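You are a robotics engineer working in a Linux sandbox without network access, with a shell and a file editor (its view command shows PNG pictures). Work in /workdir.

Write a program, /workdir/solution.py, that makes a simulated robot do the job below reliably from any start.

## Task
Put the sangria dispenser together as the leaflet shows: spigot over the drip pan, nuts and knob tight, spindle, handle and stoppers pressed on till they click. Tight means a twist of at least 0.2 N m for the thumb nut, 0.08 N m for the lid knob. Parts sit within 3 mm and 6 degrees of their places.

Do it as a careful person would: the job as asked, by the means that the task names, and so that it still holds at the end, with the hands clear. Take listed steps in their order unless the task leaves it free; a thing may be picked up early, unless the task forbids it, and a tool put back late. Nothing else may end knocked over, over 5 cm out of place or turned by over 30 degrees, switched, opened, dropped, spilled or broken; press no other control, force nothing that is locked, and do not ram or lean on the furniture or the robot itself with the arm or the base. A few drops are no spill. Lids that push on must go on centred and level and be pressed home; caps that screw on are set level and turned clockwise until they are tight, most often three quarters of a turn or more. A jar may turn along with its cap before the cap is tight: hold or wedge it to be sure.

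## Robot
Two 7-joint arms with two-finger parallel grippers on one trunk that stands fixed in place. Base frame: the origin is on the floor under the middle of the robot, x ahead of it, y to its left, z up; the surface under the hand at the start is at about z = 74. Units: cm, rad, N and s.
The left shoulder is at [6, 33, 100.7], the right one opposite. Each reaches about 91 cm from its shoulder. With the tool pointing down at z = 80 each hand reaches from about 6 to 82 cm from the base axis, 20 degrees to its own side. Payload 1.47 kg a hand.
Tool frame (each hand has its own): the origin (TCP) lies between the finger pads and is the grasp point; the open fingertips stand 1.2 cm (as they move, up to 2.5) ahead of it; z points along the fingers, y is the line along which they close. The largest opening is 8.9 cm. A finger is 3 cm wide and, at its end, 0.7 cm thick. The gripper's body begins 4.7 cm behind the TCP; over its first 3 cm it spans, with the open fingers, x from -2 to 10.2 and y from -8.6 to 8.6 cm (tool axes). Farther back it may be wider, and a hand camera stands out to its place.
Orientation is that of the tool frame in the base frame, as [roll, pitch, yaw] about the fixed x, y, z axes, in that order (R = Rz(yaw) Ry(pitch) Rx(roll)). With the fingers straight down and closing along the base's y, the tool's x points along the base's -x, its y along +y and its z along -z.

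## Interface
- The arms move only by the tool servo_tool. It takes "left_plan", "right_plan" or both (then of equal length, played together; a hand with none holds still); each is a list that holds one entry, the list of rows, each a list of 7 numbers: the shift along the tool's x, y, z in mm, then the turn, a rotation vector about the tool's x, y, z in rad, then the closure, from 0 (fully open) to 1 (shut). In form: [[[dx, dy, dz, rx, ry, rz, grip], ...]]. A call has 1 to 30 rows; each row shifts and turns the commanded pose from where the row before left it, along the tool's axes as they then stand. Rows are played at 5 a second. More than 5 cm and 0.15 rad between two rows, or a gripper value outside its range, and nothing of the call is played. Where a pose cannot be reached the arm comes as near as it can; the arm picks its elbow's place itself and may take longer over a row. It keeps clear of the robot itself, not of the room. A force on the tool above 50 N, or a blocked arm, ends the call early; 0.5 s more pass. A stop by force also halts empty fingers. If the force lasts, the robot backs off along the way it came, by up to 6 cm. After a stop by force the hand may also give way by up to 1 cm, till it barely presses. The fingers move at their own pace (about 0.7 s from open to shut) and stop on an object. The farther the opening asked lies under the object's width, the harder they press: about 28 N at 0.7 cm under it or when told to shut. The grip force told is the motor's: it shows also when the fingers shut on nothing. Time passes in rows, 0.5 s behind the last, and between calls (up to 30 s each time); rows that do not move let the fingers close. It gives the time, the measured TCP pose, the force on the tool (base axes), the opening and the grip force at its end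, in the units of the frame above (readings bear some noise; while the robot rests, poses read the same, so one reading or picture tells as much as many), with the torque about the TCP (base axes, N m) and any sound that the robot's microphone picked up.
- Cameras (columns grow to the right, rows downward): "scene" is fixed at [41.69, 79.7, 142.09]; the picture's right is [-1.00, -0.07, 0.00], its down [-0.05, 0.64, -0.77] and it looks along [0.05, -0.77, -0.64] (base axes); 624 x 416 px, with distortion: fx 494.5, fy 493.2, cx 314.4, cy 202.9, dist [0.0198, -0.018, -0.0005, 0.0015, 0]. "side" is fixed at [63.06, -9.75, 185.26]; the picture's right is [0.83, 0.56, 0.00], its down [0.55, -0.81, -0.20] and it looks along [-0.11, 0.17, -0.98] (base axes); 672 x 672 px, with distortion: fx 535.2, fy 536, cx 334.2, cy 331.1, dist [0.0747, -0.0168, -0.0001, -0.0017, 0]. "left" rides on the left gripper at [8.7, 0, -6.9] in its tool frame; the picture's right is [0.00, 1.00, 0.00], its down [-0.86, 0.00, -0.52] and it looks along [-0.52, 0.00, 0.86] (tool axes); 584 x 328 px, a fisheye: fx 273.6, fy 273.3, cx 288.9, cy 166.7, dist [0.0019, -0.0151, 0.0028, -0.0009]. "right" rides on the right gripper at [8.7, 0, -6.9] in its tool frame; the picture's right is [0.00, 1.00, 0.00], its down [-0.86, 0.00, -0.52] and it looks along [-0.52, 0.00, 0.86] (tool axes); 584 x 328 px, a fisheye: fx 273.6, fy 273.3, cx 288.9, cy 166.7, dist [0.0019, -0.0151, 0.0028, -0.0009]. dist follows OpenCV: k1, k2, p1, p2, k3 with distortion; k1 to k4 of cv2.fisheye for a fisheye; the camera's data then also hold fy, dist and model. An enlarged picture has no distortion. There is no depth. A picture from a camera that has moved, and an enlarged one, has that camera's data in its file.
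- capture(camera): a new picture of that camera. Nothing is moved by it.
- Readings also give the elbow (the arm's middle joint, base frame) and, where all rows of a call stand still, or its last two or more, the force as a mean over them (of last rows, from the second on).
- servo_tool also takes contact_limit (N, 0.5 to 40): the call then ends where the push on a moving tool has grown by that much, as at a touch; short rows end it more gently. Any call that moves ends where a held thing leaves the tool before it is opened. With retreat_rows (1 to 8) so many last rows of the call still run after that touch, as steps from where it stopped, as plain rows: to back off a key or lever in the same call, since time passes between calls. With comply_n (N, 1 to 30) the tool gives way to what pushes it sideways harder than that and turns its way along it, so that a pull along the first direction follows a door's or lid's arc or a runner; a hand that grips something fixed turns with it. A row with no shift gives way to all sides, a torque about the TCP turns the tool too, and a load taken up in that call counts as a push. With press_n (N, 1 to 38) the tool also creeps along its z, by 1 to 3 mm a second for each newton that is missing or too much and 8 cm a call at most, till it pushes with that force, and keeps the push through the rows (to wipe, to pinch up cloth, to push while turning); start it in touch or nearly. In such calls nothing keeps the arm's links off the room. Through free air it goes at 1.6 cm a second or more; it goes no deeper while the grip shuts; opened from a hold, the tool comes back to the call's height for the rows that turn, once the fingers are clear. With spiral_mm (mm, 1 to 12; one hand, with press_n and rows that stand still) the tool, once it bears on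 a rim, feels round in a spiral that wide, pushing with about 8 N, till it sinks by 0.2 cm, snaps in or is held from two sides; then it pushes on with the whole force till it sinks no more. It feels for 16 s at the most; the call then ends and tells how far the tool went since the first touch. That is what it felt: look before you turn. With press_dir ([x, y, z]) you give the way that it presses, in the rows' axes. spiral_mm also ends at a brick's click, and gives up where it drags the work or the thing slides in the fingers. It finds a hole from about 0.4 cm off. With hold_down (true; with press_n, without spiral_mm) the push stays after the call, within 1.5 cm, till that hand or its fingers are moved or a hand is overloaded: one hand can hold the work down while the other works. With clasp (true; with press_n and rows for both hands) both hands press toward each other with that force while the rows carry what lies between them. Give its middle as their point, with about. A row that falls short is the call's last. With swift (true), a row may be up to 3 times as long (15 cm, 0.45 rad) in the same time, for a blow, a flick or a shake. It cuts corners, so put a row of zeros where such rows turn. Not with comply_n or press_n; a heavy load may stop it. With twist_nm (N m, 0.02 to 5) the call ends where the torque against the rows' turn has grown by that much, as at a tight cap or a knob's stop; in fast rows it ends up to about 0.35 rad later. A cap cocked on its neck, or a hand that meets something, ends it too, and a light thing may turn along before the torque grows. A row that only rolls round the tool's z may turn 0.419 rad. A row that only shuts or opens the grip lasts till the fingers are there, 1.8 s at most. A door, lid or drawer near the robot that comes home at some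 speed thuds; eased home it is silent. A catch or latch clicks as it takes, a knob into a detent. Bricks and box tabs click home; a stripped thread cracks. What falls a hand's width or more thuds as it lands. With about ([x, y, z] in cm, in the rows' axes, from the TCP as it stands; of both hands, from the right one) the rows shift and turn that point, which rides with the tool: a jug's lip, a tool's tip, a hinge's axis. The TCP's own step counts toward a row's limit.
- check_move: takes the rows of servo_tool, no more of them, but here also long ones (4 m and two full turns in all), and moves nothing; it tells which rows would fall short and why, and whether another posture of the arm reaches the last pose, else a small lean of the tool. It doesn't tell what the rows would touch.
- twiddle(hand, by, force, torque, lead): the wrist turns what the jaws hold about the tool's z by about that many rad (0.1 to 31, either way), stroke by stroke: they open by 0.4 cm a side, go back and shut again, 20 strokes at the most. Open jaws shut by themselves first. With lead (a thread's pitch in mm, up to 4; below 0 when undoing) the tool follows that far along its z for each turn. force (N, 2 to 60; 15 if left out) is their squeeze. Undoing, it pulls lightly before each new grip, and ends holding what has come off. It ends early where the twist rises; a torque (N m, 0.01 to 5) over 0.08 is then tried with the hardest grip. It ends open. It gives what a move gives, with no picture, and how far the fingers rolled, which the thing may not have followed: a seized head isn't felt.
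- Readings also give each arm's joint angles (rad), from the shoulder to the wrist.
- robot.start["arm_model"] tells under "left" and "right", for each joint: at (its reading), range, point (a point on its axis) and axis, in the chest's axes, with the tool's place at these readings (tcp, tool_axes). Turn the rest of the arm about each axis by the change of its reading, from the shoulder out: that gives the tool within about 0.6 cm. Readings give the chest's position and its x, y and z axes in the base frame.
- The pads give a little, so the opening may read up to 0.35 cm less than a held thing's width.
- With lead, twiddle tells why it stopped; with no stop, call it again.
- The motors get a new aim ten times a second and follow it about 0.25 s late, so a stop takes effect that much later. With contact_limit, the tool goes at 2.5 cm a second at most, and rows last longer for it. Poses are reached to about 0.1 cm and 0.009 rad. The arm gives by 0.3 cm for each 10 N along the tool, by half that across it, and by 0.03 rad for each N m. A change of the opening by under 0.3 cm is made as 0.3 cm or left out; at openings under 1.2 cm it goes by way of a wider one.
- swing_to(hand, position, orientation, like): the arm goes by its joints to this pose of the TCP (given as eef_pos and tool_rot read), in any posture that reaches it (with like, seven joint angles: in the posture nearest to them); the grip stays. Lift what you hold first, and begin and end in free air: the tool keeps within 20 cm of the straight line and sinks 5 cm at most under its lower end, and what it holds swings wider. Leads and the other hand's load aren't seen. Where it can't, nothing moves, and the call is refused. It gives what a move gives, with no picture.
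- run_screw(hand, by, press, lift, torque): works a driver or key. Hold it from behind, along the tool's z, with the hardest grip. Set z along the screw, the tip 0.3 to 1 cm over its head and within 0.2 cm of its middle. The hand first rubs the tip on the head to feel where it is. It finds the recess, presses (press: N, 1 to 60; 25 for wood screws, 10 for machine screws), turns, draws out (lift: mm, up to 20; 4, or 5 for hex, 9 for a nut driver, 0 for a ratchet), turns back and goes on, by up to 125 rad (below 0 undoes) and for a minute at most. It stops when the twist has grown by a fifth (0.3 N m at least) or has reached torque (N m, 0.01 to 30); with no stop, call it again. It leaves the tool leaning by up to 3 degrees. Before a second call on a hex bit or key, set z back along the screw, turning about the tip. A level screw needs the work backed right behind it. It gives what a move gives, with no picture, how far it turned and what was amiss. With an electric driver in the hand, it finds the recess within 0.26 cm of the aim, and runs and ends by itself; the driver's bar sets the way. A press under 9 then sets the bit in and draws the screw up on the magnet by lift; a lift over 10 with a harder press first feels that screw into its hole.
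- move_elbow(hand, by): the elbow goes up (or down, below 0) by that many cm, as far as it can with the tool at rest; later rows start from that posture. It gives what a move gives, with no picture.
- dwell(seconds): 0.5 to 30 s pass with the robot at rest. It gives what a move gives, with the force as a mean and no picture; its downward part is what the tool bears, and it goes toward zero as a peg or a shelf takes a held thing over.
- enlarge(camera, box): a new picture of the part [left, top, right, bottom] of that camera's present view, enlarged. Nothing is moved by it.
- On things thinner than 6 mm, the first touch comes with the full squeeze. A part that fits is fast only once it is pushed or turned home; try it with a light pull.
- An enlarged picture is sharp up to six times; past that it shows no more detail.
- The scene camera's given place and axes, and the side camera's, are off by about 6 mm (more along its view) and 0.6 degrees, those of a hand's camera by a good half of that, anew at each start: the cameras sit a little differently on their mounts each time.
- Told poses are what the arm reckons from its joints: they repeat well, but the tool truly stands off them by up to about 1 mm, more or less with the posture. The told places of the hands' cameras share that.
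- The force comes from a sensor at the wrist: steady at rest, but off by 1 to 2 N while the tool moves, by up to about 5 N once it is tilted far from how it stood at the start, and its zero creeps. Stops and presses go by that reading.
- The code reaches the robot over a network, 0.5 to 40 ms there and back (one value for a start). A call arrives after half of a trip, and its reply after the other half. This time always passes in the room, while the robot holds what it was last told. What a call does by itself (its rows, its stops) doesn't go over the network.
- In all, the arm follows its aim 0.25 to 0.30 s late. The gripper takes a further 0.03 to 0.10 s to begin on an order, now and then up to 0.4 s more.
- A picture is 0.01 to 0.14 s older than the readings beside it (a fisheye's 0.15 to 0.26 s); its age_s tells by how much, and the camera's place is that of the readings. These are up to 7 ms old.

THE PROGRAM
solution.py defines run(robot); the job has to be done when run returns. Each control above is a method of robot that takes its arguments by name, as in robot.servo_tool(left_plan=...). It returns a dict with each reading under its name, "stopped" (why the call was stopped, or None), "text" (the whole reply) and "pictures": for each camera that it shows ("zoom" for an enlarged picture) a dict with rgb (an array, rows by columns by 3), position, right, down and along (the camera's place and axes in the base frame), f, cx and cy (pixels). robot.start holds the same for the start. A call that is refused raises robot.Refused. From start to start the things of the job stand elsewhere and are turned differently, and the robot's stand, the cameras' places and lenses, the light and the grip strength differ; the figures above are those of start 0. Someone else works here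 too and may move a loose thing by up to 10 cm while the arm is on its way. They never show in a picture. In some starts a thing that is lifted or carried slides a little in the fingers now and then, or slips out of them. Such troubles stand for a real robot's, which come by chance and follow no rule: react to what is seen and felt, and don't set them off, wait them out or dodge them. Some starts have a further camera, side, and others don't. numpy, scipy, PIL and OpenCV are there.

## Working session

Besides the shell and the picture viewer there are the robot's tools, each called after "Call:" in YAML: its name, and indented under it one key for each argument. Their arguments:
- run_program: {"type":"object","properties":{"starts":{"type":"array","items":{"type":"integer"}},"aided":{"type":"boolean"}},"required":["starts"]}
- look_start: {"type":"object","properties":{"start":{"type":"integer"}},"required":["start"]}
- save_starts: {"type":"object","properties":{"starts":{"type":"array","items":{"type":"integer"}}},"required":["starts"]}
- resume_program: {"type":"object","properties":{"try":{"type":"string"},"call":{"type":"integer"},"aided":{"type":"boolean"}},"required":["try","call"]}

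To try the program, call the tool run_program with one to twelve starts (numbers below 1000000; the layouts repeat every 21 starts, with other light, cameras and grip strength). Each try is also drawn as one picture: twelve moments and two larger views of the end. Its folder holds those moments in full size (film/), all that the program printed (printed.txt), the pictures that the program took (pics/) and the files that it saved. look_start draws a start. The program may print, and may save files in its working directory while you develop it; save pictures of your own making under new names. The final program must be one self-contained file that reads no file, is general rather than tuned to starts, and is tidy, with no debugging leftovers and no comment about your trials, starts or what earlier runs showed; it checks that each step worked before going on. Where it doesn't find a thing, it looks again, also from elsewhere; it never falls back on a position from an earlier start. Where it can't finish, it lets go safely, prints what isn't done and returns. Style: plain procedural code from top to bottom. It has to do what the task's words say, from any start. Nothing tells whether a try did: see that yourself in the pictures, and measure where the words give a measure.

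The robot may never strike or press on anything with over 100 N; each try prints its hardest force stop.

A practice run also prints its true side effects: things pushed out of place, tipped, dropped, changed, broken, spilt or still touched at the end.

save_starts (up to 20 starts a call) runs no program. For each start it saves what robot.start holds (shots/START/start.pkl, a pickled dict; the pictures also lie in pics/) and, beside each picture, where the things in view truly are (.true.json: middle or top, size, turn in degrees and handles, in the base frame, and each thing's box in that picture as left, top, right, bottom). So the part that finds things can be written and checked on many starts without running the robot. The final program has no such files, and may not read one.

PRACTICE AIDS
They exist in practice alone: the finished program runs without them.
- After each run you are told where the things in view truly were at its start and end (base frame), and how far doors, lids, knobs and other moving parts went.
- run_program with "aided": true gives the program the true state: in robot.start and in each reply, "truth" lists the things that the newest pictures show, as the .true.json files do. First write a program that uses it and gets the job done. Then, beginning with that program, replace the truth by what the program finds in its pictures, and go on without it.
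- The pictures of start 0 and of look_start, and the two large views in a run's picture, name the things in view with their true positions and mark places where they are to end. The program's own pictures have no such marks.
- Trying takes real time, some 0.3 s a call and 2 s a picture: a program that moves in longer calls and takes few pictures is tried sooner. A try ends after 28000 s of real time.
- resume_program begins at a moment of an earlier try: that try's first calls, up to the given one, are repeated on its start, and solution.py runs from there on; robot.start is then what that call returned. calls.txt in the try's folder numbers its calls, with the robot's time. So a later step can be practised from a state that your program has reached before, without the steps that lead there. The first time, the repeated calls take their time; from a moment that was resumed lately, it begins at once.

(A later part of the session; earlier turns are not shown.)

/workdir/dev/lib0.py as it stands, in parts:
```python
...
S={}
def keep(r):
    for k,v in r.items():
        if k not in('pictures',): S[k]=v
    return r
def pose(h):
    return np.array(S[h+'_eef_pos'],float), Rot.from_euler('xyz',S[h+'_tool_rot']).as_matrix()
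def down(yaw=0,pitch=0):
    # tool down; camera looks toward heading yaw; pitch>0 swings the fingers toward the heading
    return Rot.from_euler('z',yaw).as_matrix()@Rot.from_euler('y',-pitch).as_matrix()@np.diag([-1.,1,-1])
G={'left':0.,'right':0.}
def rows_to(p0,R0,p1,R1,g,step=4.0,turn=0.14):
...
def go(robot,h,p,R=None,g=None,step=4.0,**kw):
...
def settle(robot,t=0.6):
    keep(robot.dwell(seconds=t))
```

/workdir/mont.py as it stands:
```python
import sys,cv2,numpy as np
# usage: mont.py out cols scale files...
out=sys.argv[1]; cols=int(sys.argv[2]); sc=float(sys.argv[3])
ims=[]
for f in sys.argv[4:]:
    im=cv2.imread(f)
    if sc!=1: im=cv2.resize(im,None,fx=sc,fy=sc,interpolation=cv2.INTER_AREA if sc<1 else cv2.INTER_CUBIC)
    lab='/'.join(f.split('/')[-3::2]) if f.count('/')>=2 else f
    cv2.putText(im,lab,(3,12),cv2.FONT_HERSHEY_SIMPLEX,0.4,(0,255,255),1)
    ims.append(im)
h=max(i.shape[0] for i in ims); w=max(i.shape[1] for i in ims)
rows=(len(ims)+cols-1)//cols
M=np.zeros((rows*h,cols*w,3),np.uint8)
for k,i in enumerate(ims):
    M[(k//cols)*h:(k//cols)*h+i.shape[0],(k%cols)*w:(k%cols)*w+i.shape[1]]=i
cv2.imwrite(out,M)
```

Call:
run_program:
  starts: [0]

```text
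start 0: the program ran to its end; ended at 4 s after 18 calls; force stops 0; side effects: none; picture: runs/004_start0/film.png
truly, at the start (base frame, cm): dispenser base middle [52.8, 0.8, 81.1], turned -90.0 degrees; wooden leg middle [40.8, 40.4, 78.7], turned 0.0 degrees; wooden leg middle [58.4, 35.0, 78.7], turned -16.0 degrees; wooden leg middle [52.0, 38.6, 78.7], turned 151.0 degrees; wooden leg middle [40.7, 34.6, 78.7], turned 6.0 degrees; wooden shelf middle [43.6, 19.5, 74.7], turned -89.0 degrees; drip pan middle [34.5, -13.6, 74.8], turned -87.0 degrees; drip grate middle [51.8, -26.2, 74.8], turned 89.0 degrees; dispenser jar middle [66.3, 20.6, 82.0], turned 176.0 degrees; ice tube middle [68.8, -27.2, 80.1], turned 48.0 degrees; fruit basket middle [57.7, -39.0, 80.1], turned 8.0 degrees; wooden lid middle [77.0, -13.5, 75.5], turned -74.0 degrees; thumb nut middle [63.2, -15.3, 74.7], turned 114.0 degrees; thumb nut middle [33.2, -37.4, 74.7], turned -61.0 degrees; thumb nut middle [43.2, -29.1, 74.7], turned 165.0 degrees; thumb nut middle [59.0, -29.6, 74.7], turned 29.0 degrees
truly, at the end (base frame, cm): dispenser base middle [52.8, 0.8, 81.1], turned -90.0 degrees; wooden leg middle [40.8, 40.4, 78.7], turned 0.0 degrees; wooden leg middle [58.4, 35.0, 78.7], turned -16.0 degrees; wooden leg middle [52.0, 38.6, 78.7], turned 151.0 degrees; wooden leg middle [40.7, 34.6, 78.7], turned 6.0 degrees; wooden shelf middle [43.6, 19.5, 74.7], turned -89.0 degrees; drip pan middle [34.5, -13.6, 74.8], turned -87.0 degrees; drip grate middle [51.8, -26.2, 74.8], turned 89.0 degrees; dispenser jar middle [66.3, 20.6, 82.0], turned 176.0 degrees; ice tube middle [68.8, -27.2, 80.1], turned 48.0 degrees; fruit basket middle [57.7, -39.0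, 80.1], turned 8.0 degrees; wooden lid middle [77.0, -13.5, 75.5], turned -74.0 degrees; thumb nut middle [63.2, -15.3, 74.7], turned 114.0 degrees; thumb nut middle [33.2, -37.4, 74.7], turned -61.0 degrees; thumb nut middle [43.2, -29.1, 74.7], turned 165.0 degrees; thumb nut middle [59.0, -29.6, 74.7], turned 29.0 degrees
go left [ 70  16 108] err [-0.02 -0.01  0.09] [-0.     0.003 -0.004] None [] real 2.2 clock 2.2
```

```bash
cd /workdir; cat > dev/leaf.py <<'EOF'
import cv2,json,glob,numpy as np
fs=sorted(glob.glob('runs/004_start0/pics/*_zoom.png'))
F=1500.;W,H=2300,1500
M=np.zeros((H,W,3),np.uint8)
for f in fs:
    j=json.load(open(f[:-3]+'json'));im=cv2.imread(f)
    K=np.array([[j['f'],0,j['cx']],[0,j['f'],j['cy']],[0,0,1]])
    K2=np.array([[F,0,W/2],[0,F,H*0.72],[0,0,1]])
    w=cv2.warpPerspective(im,K2@np.linalg.inv(K),(W,H),flags=cv2.INTER_CUBIC); m=cv2.warpPerspective(np.ones(im.shape[:2],np.uint8),K2@np.linalg.inv(K),(W,H))
    m=cv2.erode(m,np.ones((5,5)))>0
    M[m]=w[m]
M=np.clip(M[::-1,::-1]*1.6,0,255).astype(np.uint8)
cv2.imwrite('tmp/leaf.png',M); cv2.imwrite('tmp/a.png',M[50:1350,350:1950])
EOF
python3 dev/leaf.py
```

```text
(no output)
```

View /workdir/tmp/a.png

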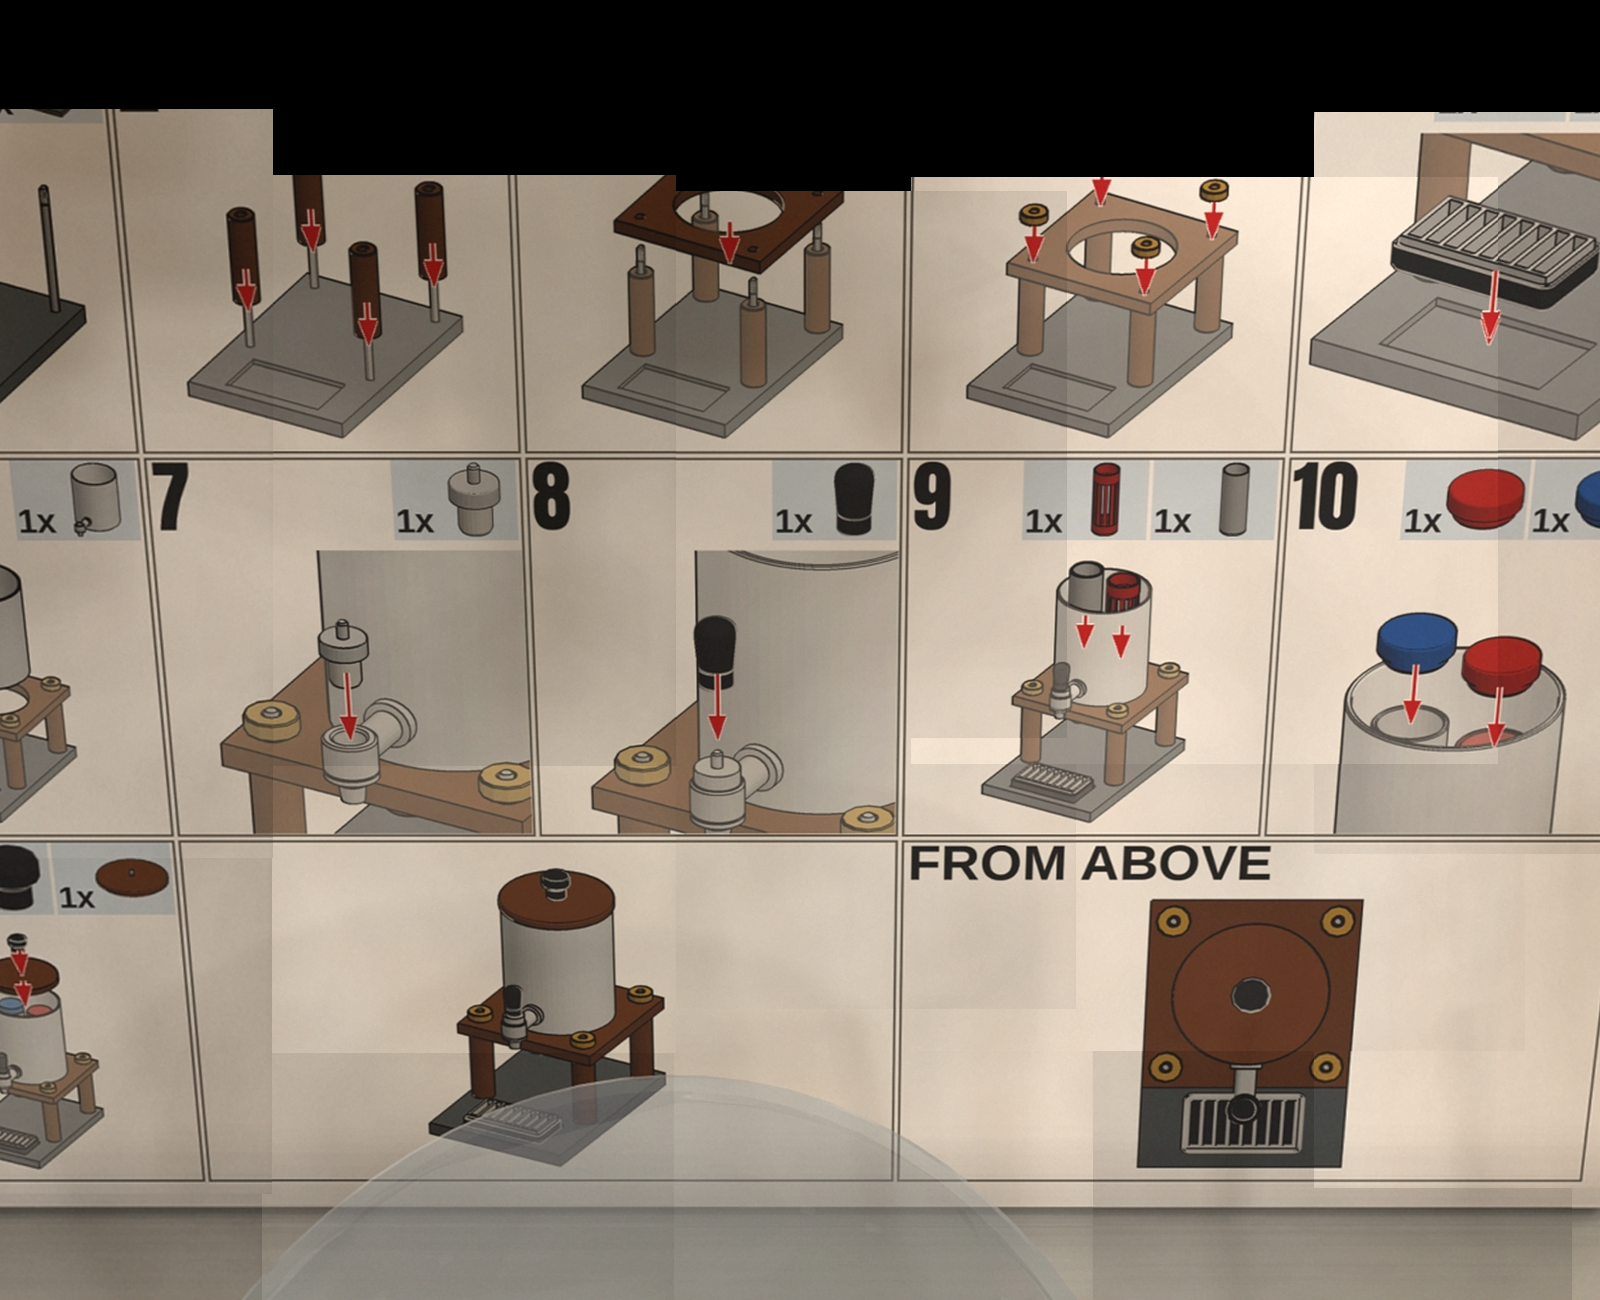

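```bash
cd /workdir
cat > dev/e1.py <<'EOF'
def run(robot):
    keep(robot.start)
    c=robot.start['pictures']['scene']
    z=c['down']/np.linalg.norm(c['down']); y=np.cross(z,c['right']);y/=np.linalg.norm(y); x=np.cross(y,z)
    R=np.stack([x,y,z],1); P=c['position']+60*c['along']+8*z
    print(P,R)
    go(robot,'right',[30,-40,110],down())
    p0,R0=pose('left')
    r=robot.check_move(left_plan=[rows_to(p0,R0,P,R,0)]); print(r)
    r=robot.check_move(left_plan=[rows_to(p0,R0,np.array([90,0,90.]),R0,0)]); print(r)
    r=robot.check_move(left_plan=[[[0,0,0,0,0,2,0]]]); print(r)
    r=robot.check_move(left_plan=[[[0,0,0,0,0,-2,0]]]); print(r)
    r=robot.check_move(left_plan=[rows_to(p0,R0,np.array([30,-38,110.]),R0,0)]); print(r)
    P=np.array([45,28,104.])
    d=(P-4*np.array([0,0,-1.])-c['position']);d/=np.linalg.norm(d)
    x=np.cross(d,[0,0,1.]);x/=np.linalg.norm(x);z=np.cross(d,x);y=np.cross(z,x);R=np.stack([x,y,z],1)
    def shot(rad,back):
        p,Rr=pose('left');v=p-back*Rr[:,2]-c['position'];dd=v@c['along'];u=c['cx']+c['f']*(v@c['right'])/dd;w=c['cy']+c['f']*(v@c['down'])/dd;h=c['f']*rad/dd
        robot.enlarge(camera='scene',box=[int(u-1.5*h),int(max(0,w-h)),int(u+1.5*h),int(w+h)])
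        print('POSE',json.dumps([S['left_eef_pos'],S['left_tool_rot'],S['left_width'],S['left_joint angles']]))
    go(robot,'left',P,R);settle(robot);shot(15,10);shot(7,3)
    R2=R@Rot.from_euler('z',-np.pi/2 if S["left joints allow a turn about the tool's z of"][1]<-2 else np.pi/2).as_matrix()
    go(robot,'left',P,R2);settle(robot);shot(15,10)
    for g in (0,0.45,0.7,1):
        G['left']=g;keep(robot.servo_tool(left_plan=[[[0,0,0,0,0,0,g]]*3]));settle(robot);shot(7,3)
        robot.capture(camera='left')
EOF
cat dev/lib0.py dev/e1.py > solution.py
```

```text
(no output)
```

Call:
run_program:
  starts: [0]

```text
start 0: the program ran to its end; ended at 20 s after 29 calls; force stops 0; side effects: none; picture: runs/005_start0/film.png
truly, at the start (base frame, cm): dispenser base middle [52.8, 0.8, 81.1], turned -90.0 degrees; wooden leg middle [40.8, 40.4, 78.7], turned 0.0 degrees; wooden leg middle [58.4, 35.0, 78.7], turned -16.0 degrees; wooden leg middle [52.0, 38.6, 78.7], turned 151.0 degrees; wooden leg middle [40.7, 34.6, 78.7], turned 6.0 degrees; wooden shelf middle [43.6, 19.5, 74.7], turned -89.0 degrees; drip pan middle [34.5, -13.6, 74.8], turned -87.0 degrees; drip grate middle [51.8, -26.2, 74.8], turned 89.0 degrees; dispenser jar middle [66.3, 20.6, 82.0], turned 176.0 degrees; ice tube middle [68.8, -27.2, 80.1], turned 48.0 degrees; fruit basket middle [57.7, -39.0, 80.1], turned 8.0 degrees; wooden lid middle [77.0, -13.5, 75.5], turned -74.0 degrees; thumb nut middle [63.2, -15.3, 74.7], turned 114.0 degrees; thumb nut middle [33.2, -37.4, 74.7], turned -61.0 degrees; thumb nut middle [43.2, -29.1, 74.7], turned 165.0 degrees; thumb nut middle [59.0, -29.6, 74.7], turned 29.0 degrees
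truly, at the end (base frame, cm): dispenser base middle [52.8, 0.8, 81.1], turned -90.0 degrees; wooden leg middle [40.8, 40.4, 78.7], turned 0.0 degrees; wooden leg middle [58.4, 35.0, 78.7], turned -16.0 degrees; wooden leg middle [52.0, 38.6, 78.7], turned 151.0 degrees; wooden leg middle [40.7, 34.6, 78.7], turned 6.0 degrees; wooden shelf middle [43.6, 19.5, 74.7], turned -89.0 degrees; drip pan middle [34.5, -13.6, 74.8], turned -87.0 degrees; drip grate middle [51.8, -26.2, 74.8], turned 89.0 degrees; dispenser jar middle [66.3, 20.6, 82.0], turned 176.0 degrees; ice tube middle [68.8, -27.2, 80.1], turned 48.0 degrees; fruit basket middle [57.7, -39.0, 80.1], turned 8.0 degrees; wooden lid middle [77.0, -13.5, 75.5], turned -74.0 degrees; thumb nut middle [63.2, -15.3, 74.7], turned 114.0 degrees; thumb nut middle [33.2, -37.4, 74.7], turned -61.0 degrees; thumb nut middle [43.2, -29.1, 74.7], turned 165.0 degrees; thumb nut middle [59.0, -29.6, 74.7], turned 29.0 degrees
 [-7.12085272e-02  7.67379718e-01  6.37226579e-01]
 [ 1.35479905e-05  6.38849071e-01 -7.69332090e-01]]
go right [ 30 -40 110] err [-0.08 -0.01 -0.02] [ 0.002 -0.    -0.001] None [] real 2.3 clock 2.6
{'stopped': None, 'text': 'every row is in reach', 'every row is in reach': '', 'pictures': {}}
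{'stopped': None, 'text': 'left hand would fall short: row 10, 11, 12, 13, 14, 15 (row 10: the arm is stretched; short by 3.9 cm and 0.0 rad; no clear posture reaches the last pose from here)', 'left hand would fall short': 'row 10, 11, 12, 13, 14, 15 (row 10: the arm is stretched; short by 3.9 cm and 0.0 rad; no clear posture reaches the last pose from here)', 'pictures': {}}
{'stopped': None, 'text': "left hand would fall short: row 1 (row 1: the arm would meet the robot's body; short by 0.0 cm and 0.454 rad; another posture of the arm reaches the last pose)", 'left hand would fall short': "row 1 (row 1: the arm would meet the robot's body; short by 0.0 cm and 0.454 rad; another posture of the arm reaches the last pose)", 'pictures': {}}
{'stopped': None, 'text': 'every row is in reach', 'every row is in reach': '', 'pictures': {}}
{'stopped': None, 'text': 'left hand would fall short: row 13, 14, 15, 16 (row 13: the arm is stretched; short by 2.7 cm and 0.0 rad; no clear posture reaches the last pose from here)', 'left hand would fall short': 'row 13, 14, 15, 16 (row 13: the arm is stretched; short by 2.7 cm and 0.0 rad; no clear posture reaches the last pose from here)', 'pictures': {}}
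go left [ 45.  28. 104.] err [0.08 0.05 0.09] [-0.003  0.002  0.003] None [] real 1.4 clock 4.3
POSE [[45.04, 28.01, 104.06], [2.562, -0.002, -3.077], 8.87, [1.002, -0.136, -0.534, 2.002, -0.555, 1.592, -2.51]]
POSE [[45.04, 28.01, 104.06], [2.562, -0.002, -3.077], 8.87, [1.002, -0.136, -0.534, 2.002, -0.555, 1.592, -2.51]]
go left [ 45.  28. 104.] err [-0.05  0.05  0.  ] [ 0.006 -0.007  0.001] None [] real 1.6 clock 8.4
POSE [[44.95, 28.05, 104.0], [-3.136, 0.588, -1.504], 8.87, [0.88, -0.129, -0.415, 2.009, -0.552, 1.583, -0.941]]
POSE [[44.95, 28.05, 104.0], [-3.136, 0.588, -1.504], 8.87, [0.88, -0.129, -0.415, 2.009, -0.552, 1.583, -0.941]]
POSE [[44.95, 28.05, 104.0], [-3.136, 0.588, -1.504], 4.87, [0.88, -0.131, -0.415, 2.009, -0.552, 1.583, -0.941]]
POSE [[44.95, 28.05, 104.0], [-3.136, 0.588, -1.504], 2.67, [0.88, -0.131, -0.415, 2.009, -0.552, 1.583, -0.941]]
POSE [[44.95, 28.05, 104.0], [-3.136, 0.588, -1.504], 0.0, [0.88, -0.129, -0.415, 2.009, -0.552, 1.583, -0.941]]
```

```bash
cd /workdir; cat > dev/g1.py <<'EOF'
import cv2,json,glob,numpy as np
from scipy.spatial.transform import Rotation as Rot
d='runs/005_start0'
fs=sorted(glob.glob(d+'/pics/*_zoom.png'))
ps=[json.loads(l[5:]) for l in open(d+'/printed.txt') if l.startswith('POSE')]
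out=[]
for i,(f,P) in enumerate(zip(fs,ps)):
    j=json.load(open(f[:-3]+'json'));im=cv2.imread(f)
    p=np.array(P[0]);R=Rot.from_euler('xyz',P[1]).as_matrix()
    ax=0 if i<2 else 1
    big=i in(0,2)
    s=16 if big else 34
    u=(np.arange(520)-260)/s; v=(np.arange(520)-(470 if big else 400))/s
    U,V=np.meshgrid(u,v)
    X=p+U[...,None]*R[:,ax]+V[...,None]*R[:,2]-j['position']
    dd=X@j['along']
    o=cv2.remap(im,(j['cx']+j['f']*(X@j['right'])/dd).astype('f4'),(j['cy']+j['f']*(X@j['down'])/dd).astype('f4'),cv2.INTER_CUBIC)
    o=(255*(o/255.)**0.6).astype(np.uint8)
    st=2 if big else 1
    for k in range(-30,31,st):
        x=260+k*s;y=(470 if big else 400)+k*s
        if 0<=x<520: cv2.line(o,(x,0),(x,8),(0,255,255));cv2.putText(o,str(k),(x-8,20),0,0.35,(0,255,255))
        if 0<=y<520: cv2.line(o,(0,y),(8,y),(0,255,255));cv2.putText(o,str(k),(10,y+3),0,0.35,(0,255,255))
        for m in range(-30,31,st):
            cv2.circle(o,(x,(470 if big else 400)+m*s),1 if k*m else 2,(0,255,0),-1)
    out.append(o)
out=[out[k] for k in (0,2,1,3,5,6)]
cv2.imwrite('tmp/a.png',np.vstack([np.hstack(out[:3]),np.hstack(out[3:])]))
EOF
python3 dev/g1.py
```

```text
(no output)
```

View /workdir/tmp/a.png

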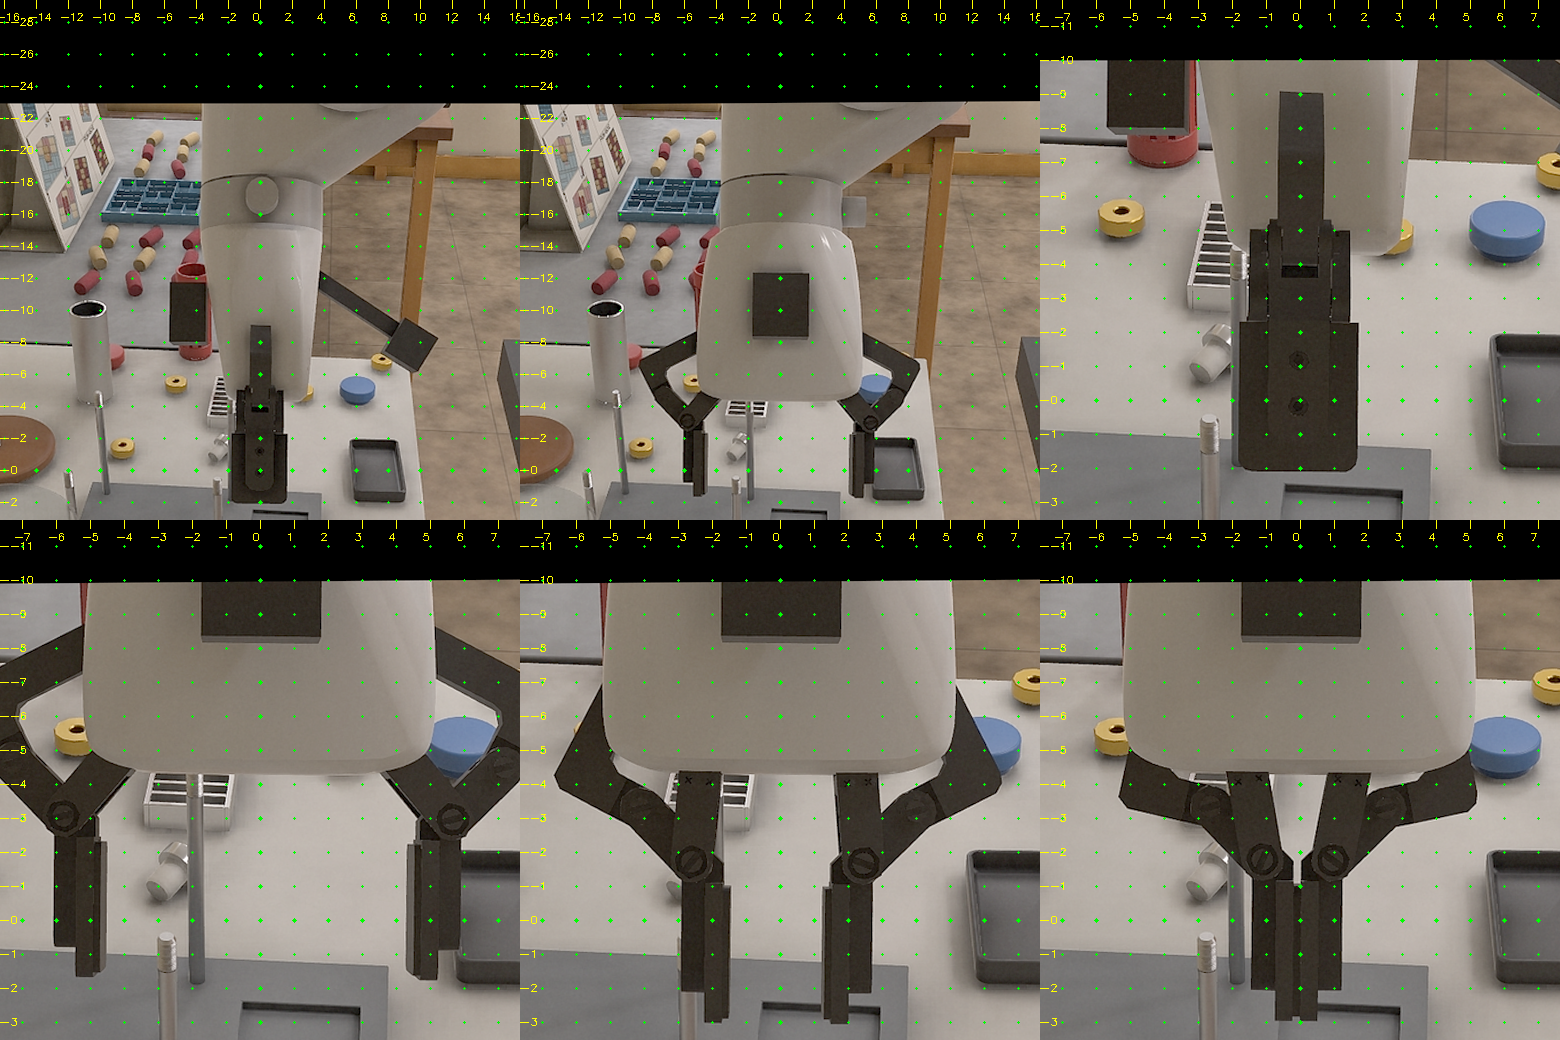

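```bash
cd /workdir
cat > dev/lib1.py <<'EOF'
import numpy as np, cv2, time, json, pickle
from scipy.spatial.transform import Rotation as Rot
S={}
G={'left':0.,'right':0.}
UP=np.array([0,0,1.])
def keep(r):
    for k,v in r.items():
        if k not in('pictures',): S[k]=v
    return r
def pose(h):
    return np.array(S[h+'_eef_pos'],float), Rot.from_euler('xyz',S[h+'_tool_rot']).as_matrix()
def rot(v):
    return cv2.Rodrigues(np.asarray(v,float))[0]
def rotvec(R):
    return Rot.from_matrix(R).as_rotvec()
def rz(a): return rot([0,0,a])
def down(yaw=0,pitch=0):
    return rz(yaw)@rot([0,-pitch,0])@np.diag([-1.,1,-1])
def fk(h,q):
    m=S['arm_model'][h]; R=np.eye(3); t=np.array(S['chest position'],float); A=[];P=[]
    for a,p,d in zip(m['axis'],m['point'],np.asarray(q)-m['at']):
        a=np.array(a);p=np.array(p)
        A.append(R@a);P.append(R@p+t)
        Rn=R@rot(a*d); t=P[-1]-Rn@p; R=Rn
    return R@np.array(m['tcp'])+t, R@np.array(m['tool_axes']).T, np.array(A),np.array(P)
def ik(h,q,p,R,n=6):
    q=np.array(q,float); lim=np.array(S['arm_model'][h]['range'])
    for i in range(n):
        p0,R0,A,P=fk(h,q)
        e=np.r_[(p-p0)/30,rotvec(R@R0.T)]
        if np.abs(e).max()<1e-3:break
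        J=np.vstack([np.cross(A,p0-P).T/30,A.T])
        q=np.clip(q+J.T@np.linalg.solve(J@J.T+1e-4*np.eye(6),e),lim[:,0],lim[:,1])
    return q,np.abs(e).max()
def path(p0,R0,p1,R1,way=0,step=4.0,turn=0.14):
    """poses on a straight line; the turn is split into a roll about the tool's z and a swing"""
    D=R0.T@R1; z=D[:,2]; ax=np.cross([0,0,1],z); s=np.linalg.norm(ax); sw=ax/max(s,1e-9)*np.arctan2(s,z[2])
    T=rot(sw).T@D; roll=np.arctan2(T[1,0],T[0,0])+way*2*np.pi
    n=int(max(1,np.ceil(np.linalg.norm(p1-p0)/step),np.ceil(np.hypot(np.linalg.norm(sw),roll)/turn)))
    return [(p0+(p1-p0)*i/n,R0@rot(sw*i/n)@rz(roll*i/n)) for i in range(1,n+1)]
def follow(h,q,poses):
    worst=0
    for p,R in poses:
        q,e=ik(h,q,p,R); worst=max(worst,e)
        if worst>0.01:break
    return q,worst
def rows_of(p0,R0,poses,g):
    rows=[]
    for p,R in poses:
        rows.append([*map(float,R0.T@(p-p0)*10),*map(float,rotvec(R0.T@R)),float(g)]);p0,R0=p,R
    return rows
def go(robot,h,p,R=None,g=None,step=4.0,**kw):
    p0,R0=pose(h);p=np.array(p,float)
    if R is None:R=R0
    if g is not None:G[h]=g
    opts=sorted((path(p0,R0,p,R,w,step) for w in(0,-1,1)),key=len)
    for ps in opts[:2]:
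        q,e=follow(h,S[h+'_joint angles'],ps)
        if e<0.01:break
    else:
        print('UNREACHABLE',h,np.round(p,1),np.round(q,2));return None
    rows=rows_of(p0,R0,ps,G[h])
    for i in range(0,len(rows),30):
        r=keep(robot.servo_tool(**{h+'_plan':[rows[i:i+30]]},**kw))
        if r['stopped']:break
    p1,R1=pose(h)
    print('go',h,np.round(p,2),'err',np.round(p1-p,2),np.round(rotvec(R1@R.T),3),r['stopped'],'t',S['clock'],'q',S[h+'_joint angles'],'dq',np.round(np.array(S[h+'_joint angles'])-q,2))
    return r
CAMP=np.array([8.72,0,-6.91]); CAMR=np.array([[0,1,0],[-.856,0,-.517],[-.517,0,.856]])
def fish(h,X):
    p,R=pose(h); v=CAMR@(R.T@(np.array(X)-p)-CAMP)
    r=np.hypot(v[0],v[1]); th=np.arctan2(r,v[2])
    return np.array([288.9,166.7])+273.6*th*v[:2]/max(r,1e-9), np.linalg.norm(v)
def zoom(robot,h,X,rad):
    uv,d=fish(h,X); w=max(273.6*np.arctan(rad/d),48);hh=min(w,uv[1],328-uv[1])
    box=[int(max(0,uv[0]-w)),int(uv[1]-hh),int(min(584,uv[0]+w)),int(uv[1]+hh)]
    r=robot.enlarge(camera=h,box=box)
    return r['pictures']['zoom']
def settle(robot,t=0.6):
    keep(robot.dwell(seconds=t))
def view(robot,h,X,dist,yaw,pitch,off=0.0):
    R=down(yaw,pitch); a=rot([0,off,0])@CAMR[2]
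    r=go(robot,h,np.array(X)-R@a*dist-R@CAMP,R)
    if r: settle(robot)
    return r
EOF
cat > dev/e1.py <<'EOF'
def run(robot):
    keep(robot.start)
    B=np.array([54,0.8,80.])
    for h,s in(('left',1),('right',-1)):
        o='right' if h=='left' else 'left'
        go(robot,o,[30,-s*42,110],down(-s*0.8 if o=='right' else 0))
        for yaw,pitch,d in((0,0,40),(0,-0.3,36),(-0.8,0,36),(-1.57,0,36),(-2.4,0,36),(-3.14,-0.3,36),(-3.14,-0.6,36),(-3.9,-0.3,36),(-4.7,0,36)):
            if view(robot,h,B,d,yaw,pitch,0.15):
                zoom(robot,h,B,17)
        go(robot,h,[40,s*30,110],down(-1.57))
EOF
cat dev/lib1.py dev/e1.py > solution.py
```

```text
(no output)
```

Call:
run_program:
  starts: [0]

```text
start 0: the program ran to its end; ended at 74 s after 53 calls; force stops 0; side effects: none; picture: runs/006_start0/film.png
truly, at the start (base frame, cm): dispenser base middle [52.8, 0.8, 81.1], turned -90.0 degrees; wooden leg middle [40.8, 40.4, 78.7], turned 0.0 degrees; wooden leg middle [58.4, 35.0, 78.7], turned -16.0 degrees; wooden leg middle [52.0, 38.6, 78.7], turned 151.0 degrees; wooden leg middle [40.7, 34.6, 78.7], turned 6.0 degrees; wooden shelf middle [43.6, 19.5, 74.7], turned -89.0 degrees; drip pan middle [34.5, -13.6, 74.8], turned -87.0 degrees; drip grate middle [51.8, -26.2, 74.8], turned 89.0 degrees; dispenser jar middle [66.3, 20.6, 82.0], turned 176.0 degrees; ice tube middle [68.8, -27.2, 80.1], turned 48.0 degrees; fruit basket middle [57.7, -39.0, 80.1], turned 8.0 degrees; wooden lid middle [77.0, -13.5, 75.5], turned -74.0 degrees; thumb nut middle [63.2, -15.3, 74.7], turned 114.0 degrees; thumb nut middle [33.2, -37.4, 74.7], turned -61.0 degrees; thumb nut middle [43.2, -29.1, 74.7], turned 165.0 degrees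; thumb nut middle [59.0, -29.6, 74.7], turned 29.0 degrees
truly, at the end (base frame, cm): dispenser base middle [52.8, 0.8, 81.1], turned -90.0 degrees; wooden leg middle [40.8, 40.4, 78.7], turned 0.0 degrees; wooden leg middle [58.4, 35.0, 78.7], turned -16.0 degrees; wooden leg middle [52.0, 38.6, 78.7], turned 151.0 degrees; wooden leg middle [40.7, 34.6, 78.7], turned 6.0 degrees; wooden shelf middle [43.6, 19.5, 74.7], turned -89.0 degrees; drip pan middle [34.5, -13.6, 74.8], turned -87.0 degrees; drip grate middle [51.8, -26.2, 74.8], turned 89.0 degrees; dispenser jar middle [66.3, 20.6, 82.0], turned 176.0 degrees; ice tube middle [68.8, -27.2, 80.1], turned 48.0 degrees; fruit basket middle [57.7, -39.0, 80.1], turned 8.0 degrees; wooden lid middle [77.0, -13.5, 75.5], turned -74.0 degrees; thumb nut middle [63.2, -15.3, 74.7], turned 114.0 degrees; thumb nut middle [33.2, -37.4, 74.7], turned -61.0 degrees; thumb nut middle [43.2, -29.1, 74.7], turned 165.0 degrees; thumb nut middle [59.0, -29.6, 74.7], turned 29.0 degrees
.82 106.67] err [-0.01  0.04  0.04] [0.002 0.    0.007] None t 30.0 q [1.895, 0.021, -1.344, 1.841, 0.091, 1.004, -0.234] dq [-0.05 -0.01  0.05 -0.   -0.01  0.    0.02]
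go left [ 54.06  -4.28 106.34] err [-0.03 -0.01 -0.1 ] [ 0.002 -0.004 -0.006] None t 33.3 q [1.161, 0.637, -0.867, 1.066, 0.468, 1.62, -1.134] dq [-0.02 -0.02  0.06  0.01 -0.05 -0.02  0.01]
go left [ 40.  30. 110.] err [-0.06 -0.01  0.02] [ 0.    -0.001  0.004] None t 39.7 q [1.983, 0.801, -2.361, 2.058, 0.536, 1.698, 1.094] dq [-0.05  0.04  0.02 -0.    0.03  0.03 -0.03]
go left [ 30.  42. 110.] err [ 0.04 -0.02  0.12] [ 0.002  0.002 -0.004] None t 42.7 q [1.536, 1.086, -2.546, 2.222, 0.545, 1.874, 2.018] dq [-0.01  0.    0.   -0.01  0.    0.   -0.  ]
go right [ 47.39   0.8  110.04] err [-0.05 -0.1   0.01] [-0.002  0.002 -0.001] None t 46.5 q [0.649, 0.211, 0.04, 1.396, -0.009, 1.536, -2.452] dq [ 0. -0. -0.  0.  0.  0. -0.]
UNREACHABLE right [ 56.9   0.8 106.7] [ 0.55  0.27  0.15  1.32 -0.02  1.58 -3.05]
go right [ 50.46   4.44 106.34] err [ 0.05 -0.07 -0.04] [0.003 0.001 0.   ] None t 49.5 q [0.71, 0.38, -0.019, 1.271, 0.01, 1.491, -1.649] dq [-0.02 -0.    0.01  0.   -0.   -0.   -0.  ]
go right [ 54.     5.88 106.34] err [-0.06  0.05 -0.06] [0.003 0.006 0.003] None t 53.3 q [0.744, 0.564, -0.108, 0.993, 0.063, 1.588, -0.922] dq [-0.01  0.    0.02 -0.   -0.    0.    0.  ]
go right [ 57.74   4.23 106.34] err [-0.01 -0.01  0.01] [-0.004 -0.001 -0.005] None t 56.2 q [0.723, 0.712, -0.22, 0.756, 0.141, 1.686, -0.168] dq [-0.01  0.01  0.02 -0.01 -0.01  0.01  0.01]
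go right [ 51.07   0.8  106.67] err [-0.02  0.08 -0.14] [ 0.003 -0.003  0.001] None t 59.2 q [1.105, 0.106, -0.412, 1.721, -0.166, 1.091, 0.756] dq [ 0.04 -0.   -0.04  0.01  0.   -0.01 -0.  ]
go right [ 43.32   0.78 104.61] err [0.02 0.02 0.06] [ 0.001  0.001 -0.004] None t 61.6 q [1.18, -0.194, -0.264, 2.169, -0.686, 0.885, 1.285] dq [-0.03  0.    0.03 -0.    0.01 -0.   -0.  ]
go right [ 51.87   2.82 106.67] err [-0.   -0.04  0.09] [-0.006 -0.004  0.001] None t 64.5 q [1.045, 0.368, -0.342, 1.333, -0.187, 1.436, 1.508] dq [-0.02 -0.    0.03 -0.   -0.02  0.    0.01]
go right [ 54.06  -4.28 106.34] err [0.07 0.04 0.04] [ 0.002  0.002 -0.006] None t 67.8 q [0.885, 0.319, -0.438, 1.386, 0.138, 1.466, 2.016] dq [-0.01  0.    0.01 -0.    0.    0.    0.01]
go right [ 40. -30. 110.] err [ 0.03 -0.02 -0.1 ] [-0.     0.001  0.006] None t 74.2 q [1.014, -0.623, -0.644, 2.08, -0.358, 1.581, -1.114] dq [ 0.06 -0.02 -0.04 -0.   -0.03  0.01  0.02]
```

```bash
cd /workdir; grep -c . runs/006_start0/printed.txt; head -9 runs/006_start0/printed.txt | cut -c1-200; python3 mont.py tmp/a.png 4 0.62 $(ls runs/006_start0/pics/*zoom.png | head -12)
```

```text
22
go right [ 30. -42. 110.] err [0.   0.06 0.01] [-0.001 -0.002  0.   ] None t 3.4 q [0.241, -0.819, -0.347, 2.272, -0.253, 1.653, -2.365] dq [ 0.02 -0.01 -0.01  0.   -0.01  0.    0.01]
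go left [ 47.39   0.8  110.04] err [ 0.01 -0.03 -0.05] [0.002 0.002 0.002] None t 5.2 q [1.117, 0.201, -0.531, 1.442, 0.099, 1.529, -2.548] dq [-0.05 -0.    0.05 -0.   -0.01  0.    0.01]
UNREACHABLE left [ 56.9   0.8 106.7] [ 0.66  0.93 -0.76  0.37  0.75  2.15  2.47]
go left [ 50.46   4.44 106.34] err [0.09 0.03 0.14] [ 0.004 -0.001  0.   ] None t 15.6 q [1.593, 0.442, -1.307, 1.527, 0.424, 1.499, 2.621] dq [ 0.03  0.06 -0.08 -0.01  0.06  0.03 -0.04]
go left [ 54.     5.88 106.34] err [ 0.   -0.01  0.01] [-0.003 -0.004 -0.001] None t 18.5 q [1.333, 0.431, -1.077, 1.435, 0.38, 1.492, 1.84] dq [-0.   -0.01  0.01  0.01 -0.01 -0.01  0.01]
go left [ 57.74   4.23 106.34] err [ 0.02  0.   -0.06] [ 0.005 -0.001  0.   ] None t 21.4 q [1.061, 0.562, -0.864, 1.176, 0.412, 1.578, 1.025] dq [ 0.    0.01 -0.01 -0.01  0.    0.   -0.  ]
go left [ 51.07   0.8  106.67] err [-0.09 -0.01  0.09] [-0.003  0.002 -0.007] None t 24.5 q [1.489, 0.089, -0.834, 1.759, -0.126, 1.086, 0.707] dq [-0.05 -0.01  0.06  0.   -0.01  0.    0.  ]
go left [ 43.32   0.78 104.61] err [0.06 0.04 0.04] [-0.007 -0.    -0.002] None t 26.8 q [1.595, -0.297, -0.653, 2.203, -0.829, 0.948, 1.358] dq [ 0.01 -0.01 -0.01  0.   -0.   -0.01  0.  ]
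go left [ 51.87   2.82 106.67] err [-0.01  0.04  0.04] [0.002 0.    0.007] None t 30.0 q [1.895, 0.021, -1.344, 1.841, 0.091, 1.004, -0.234] dq [-0.05 -0.01  0.05 -0.   -0.01  0.    0.02]
```

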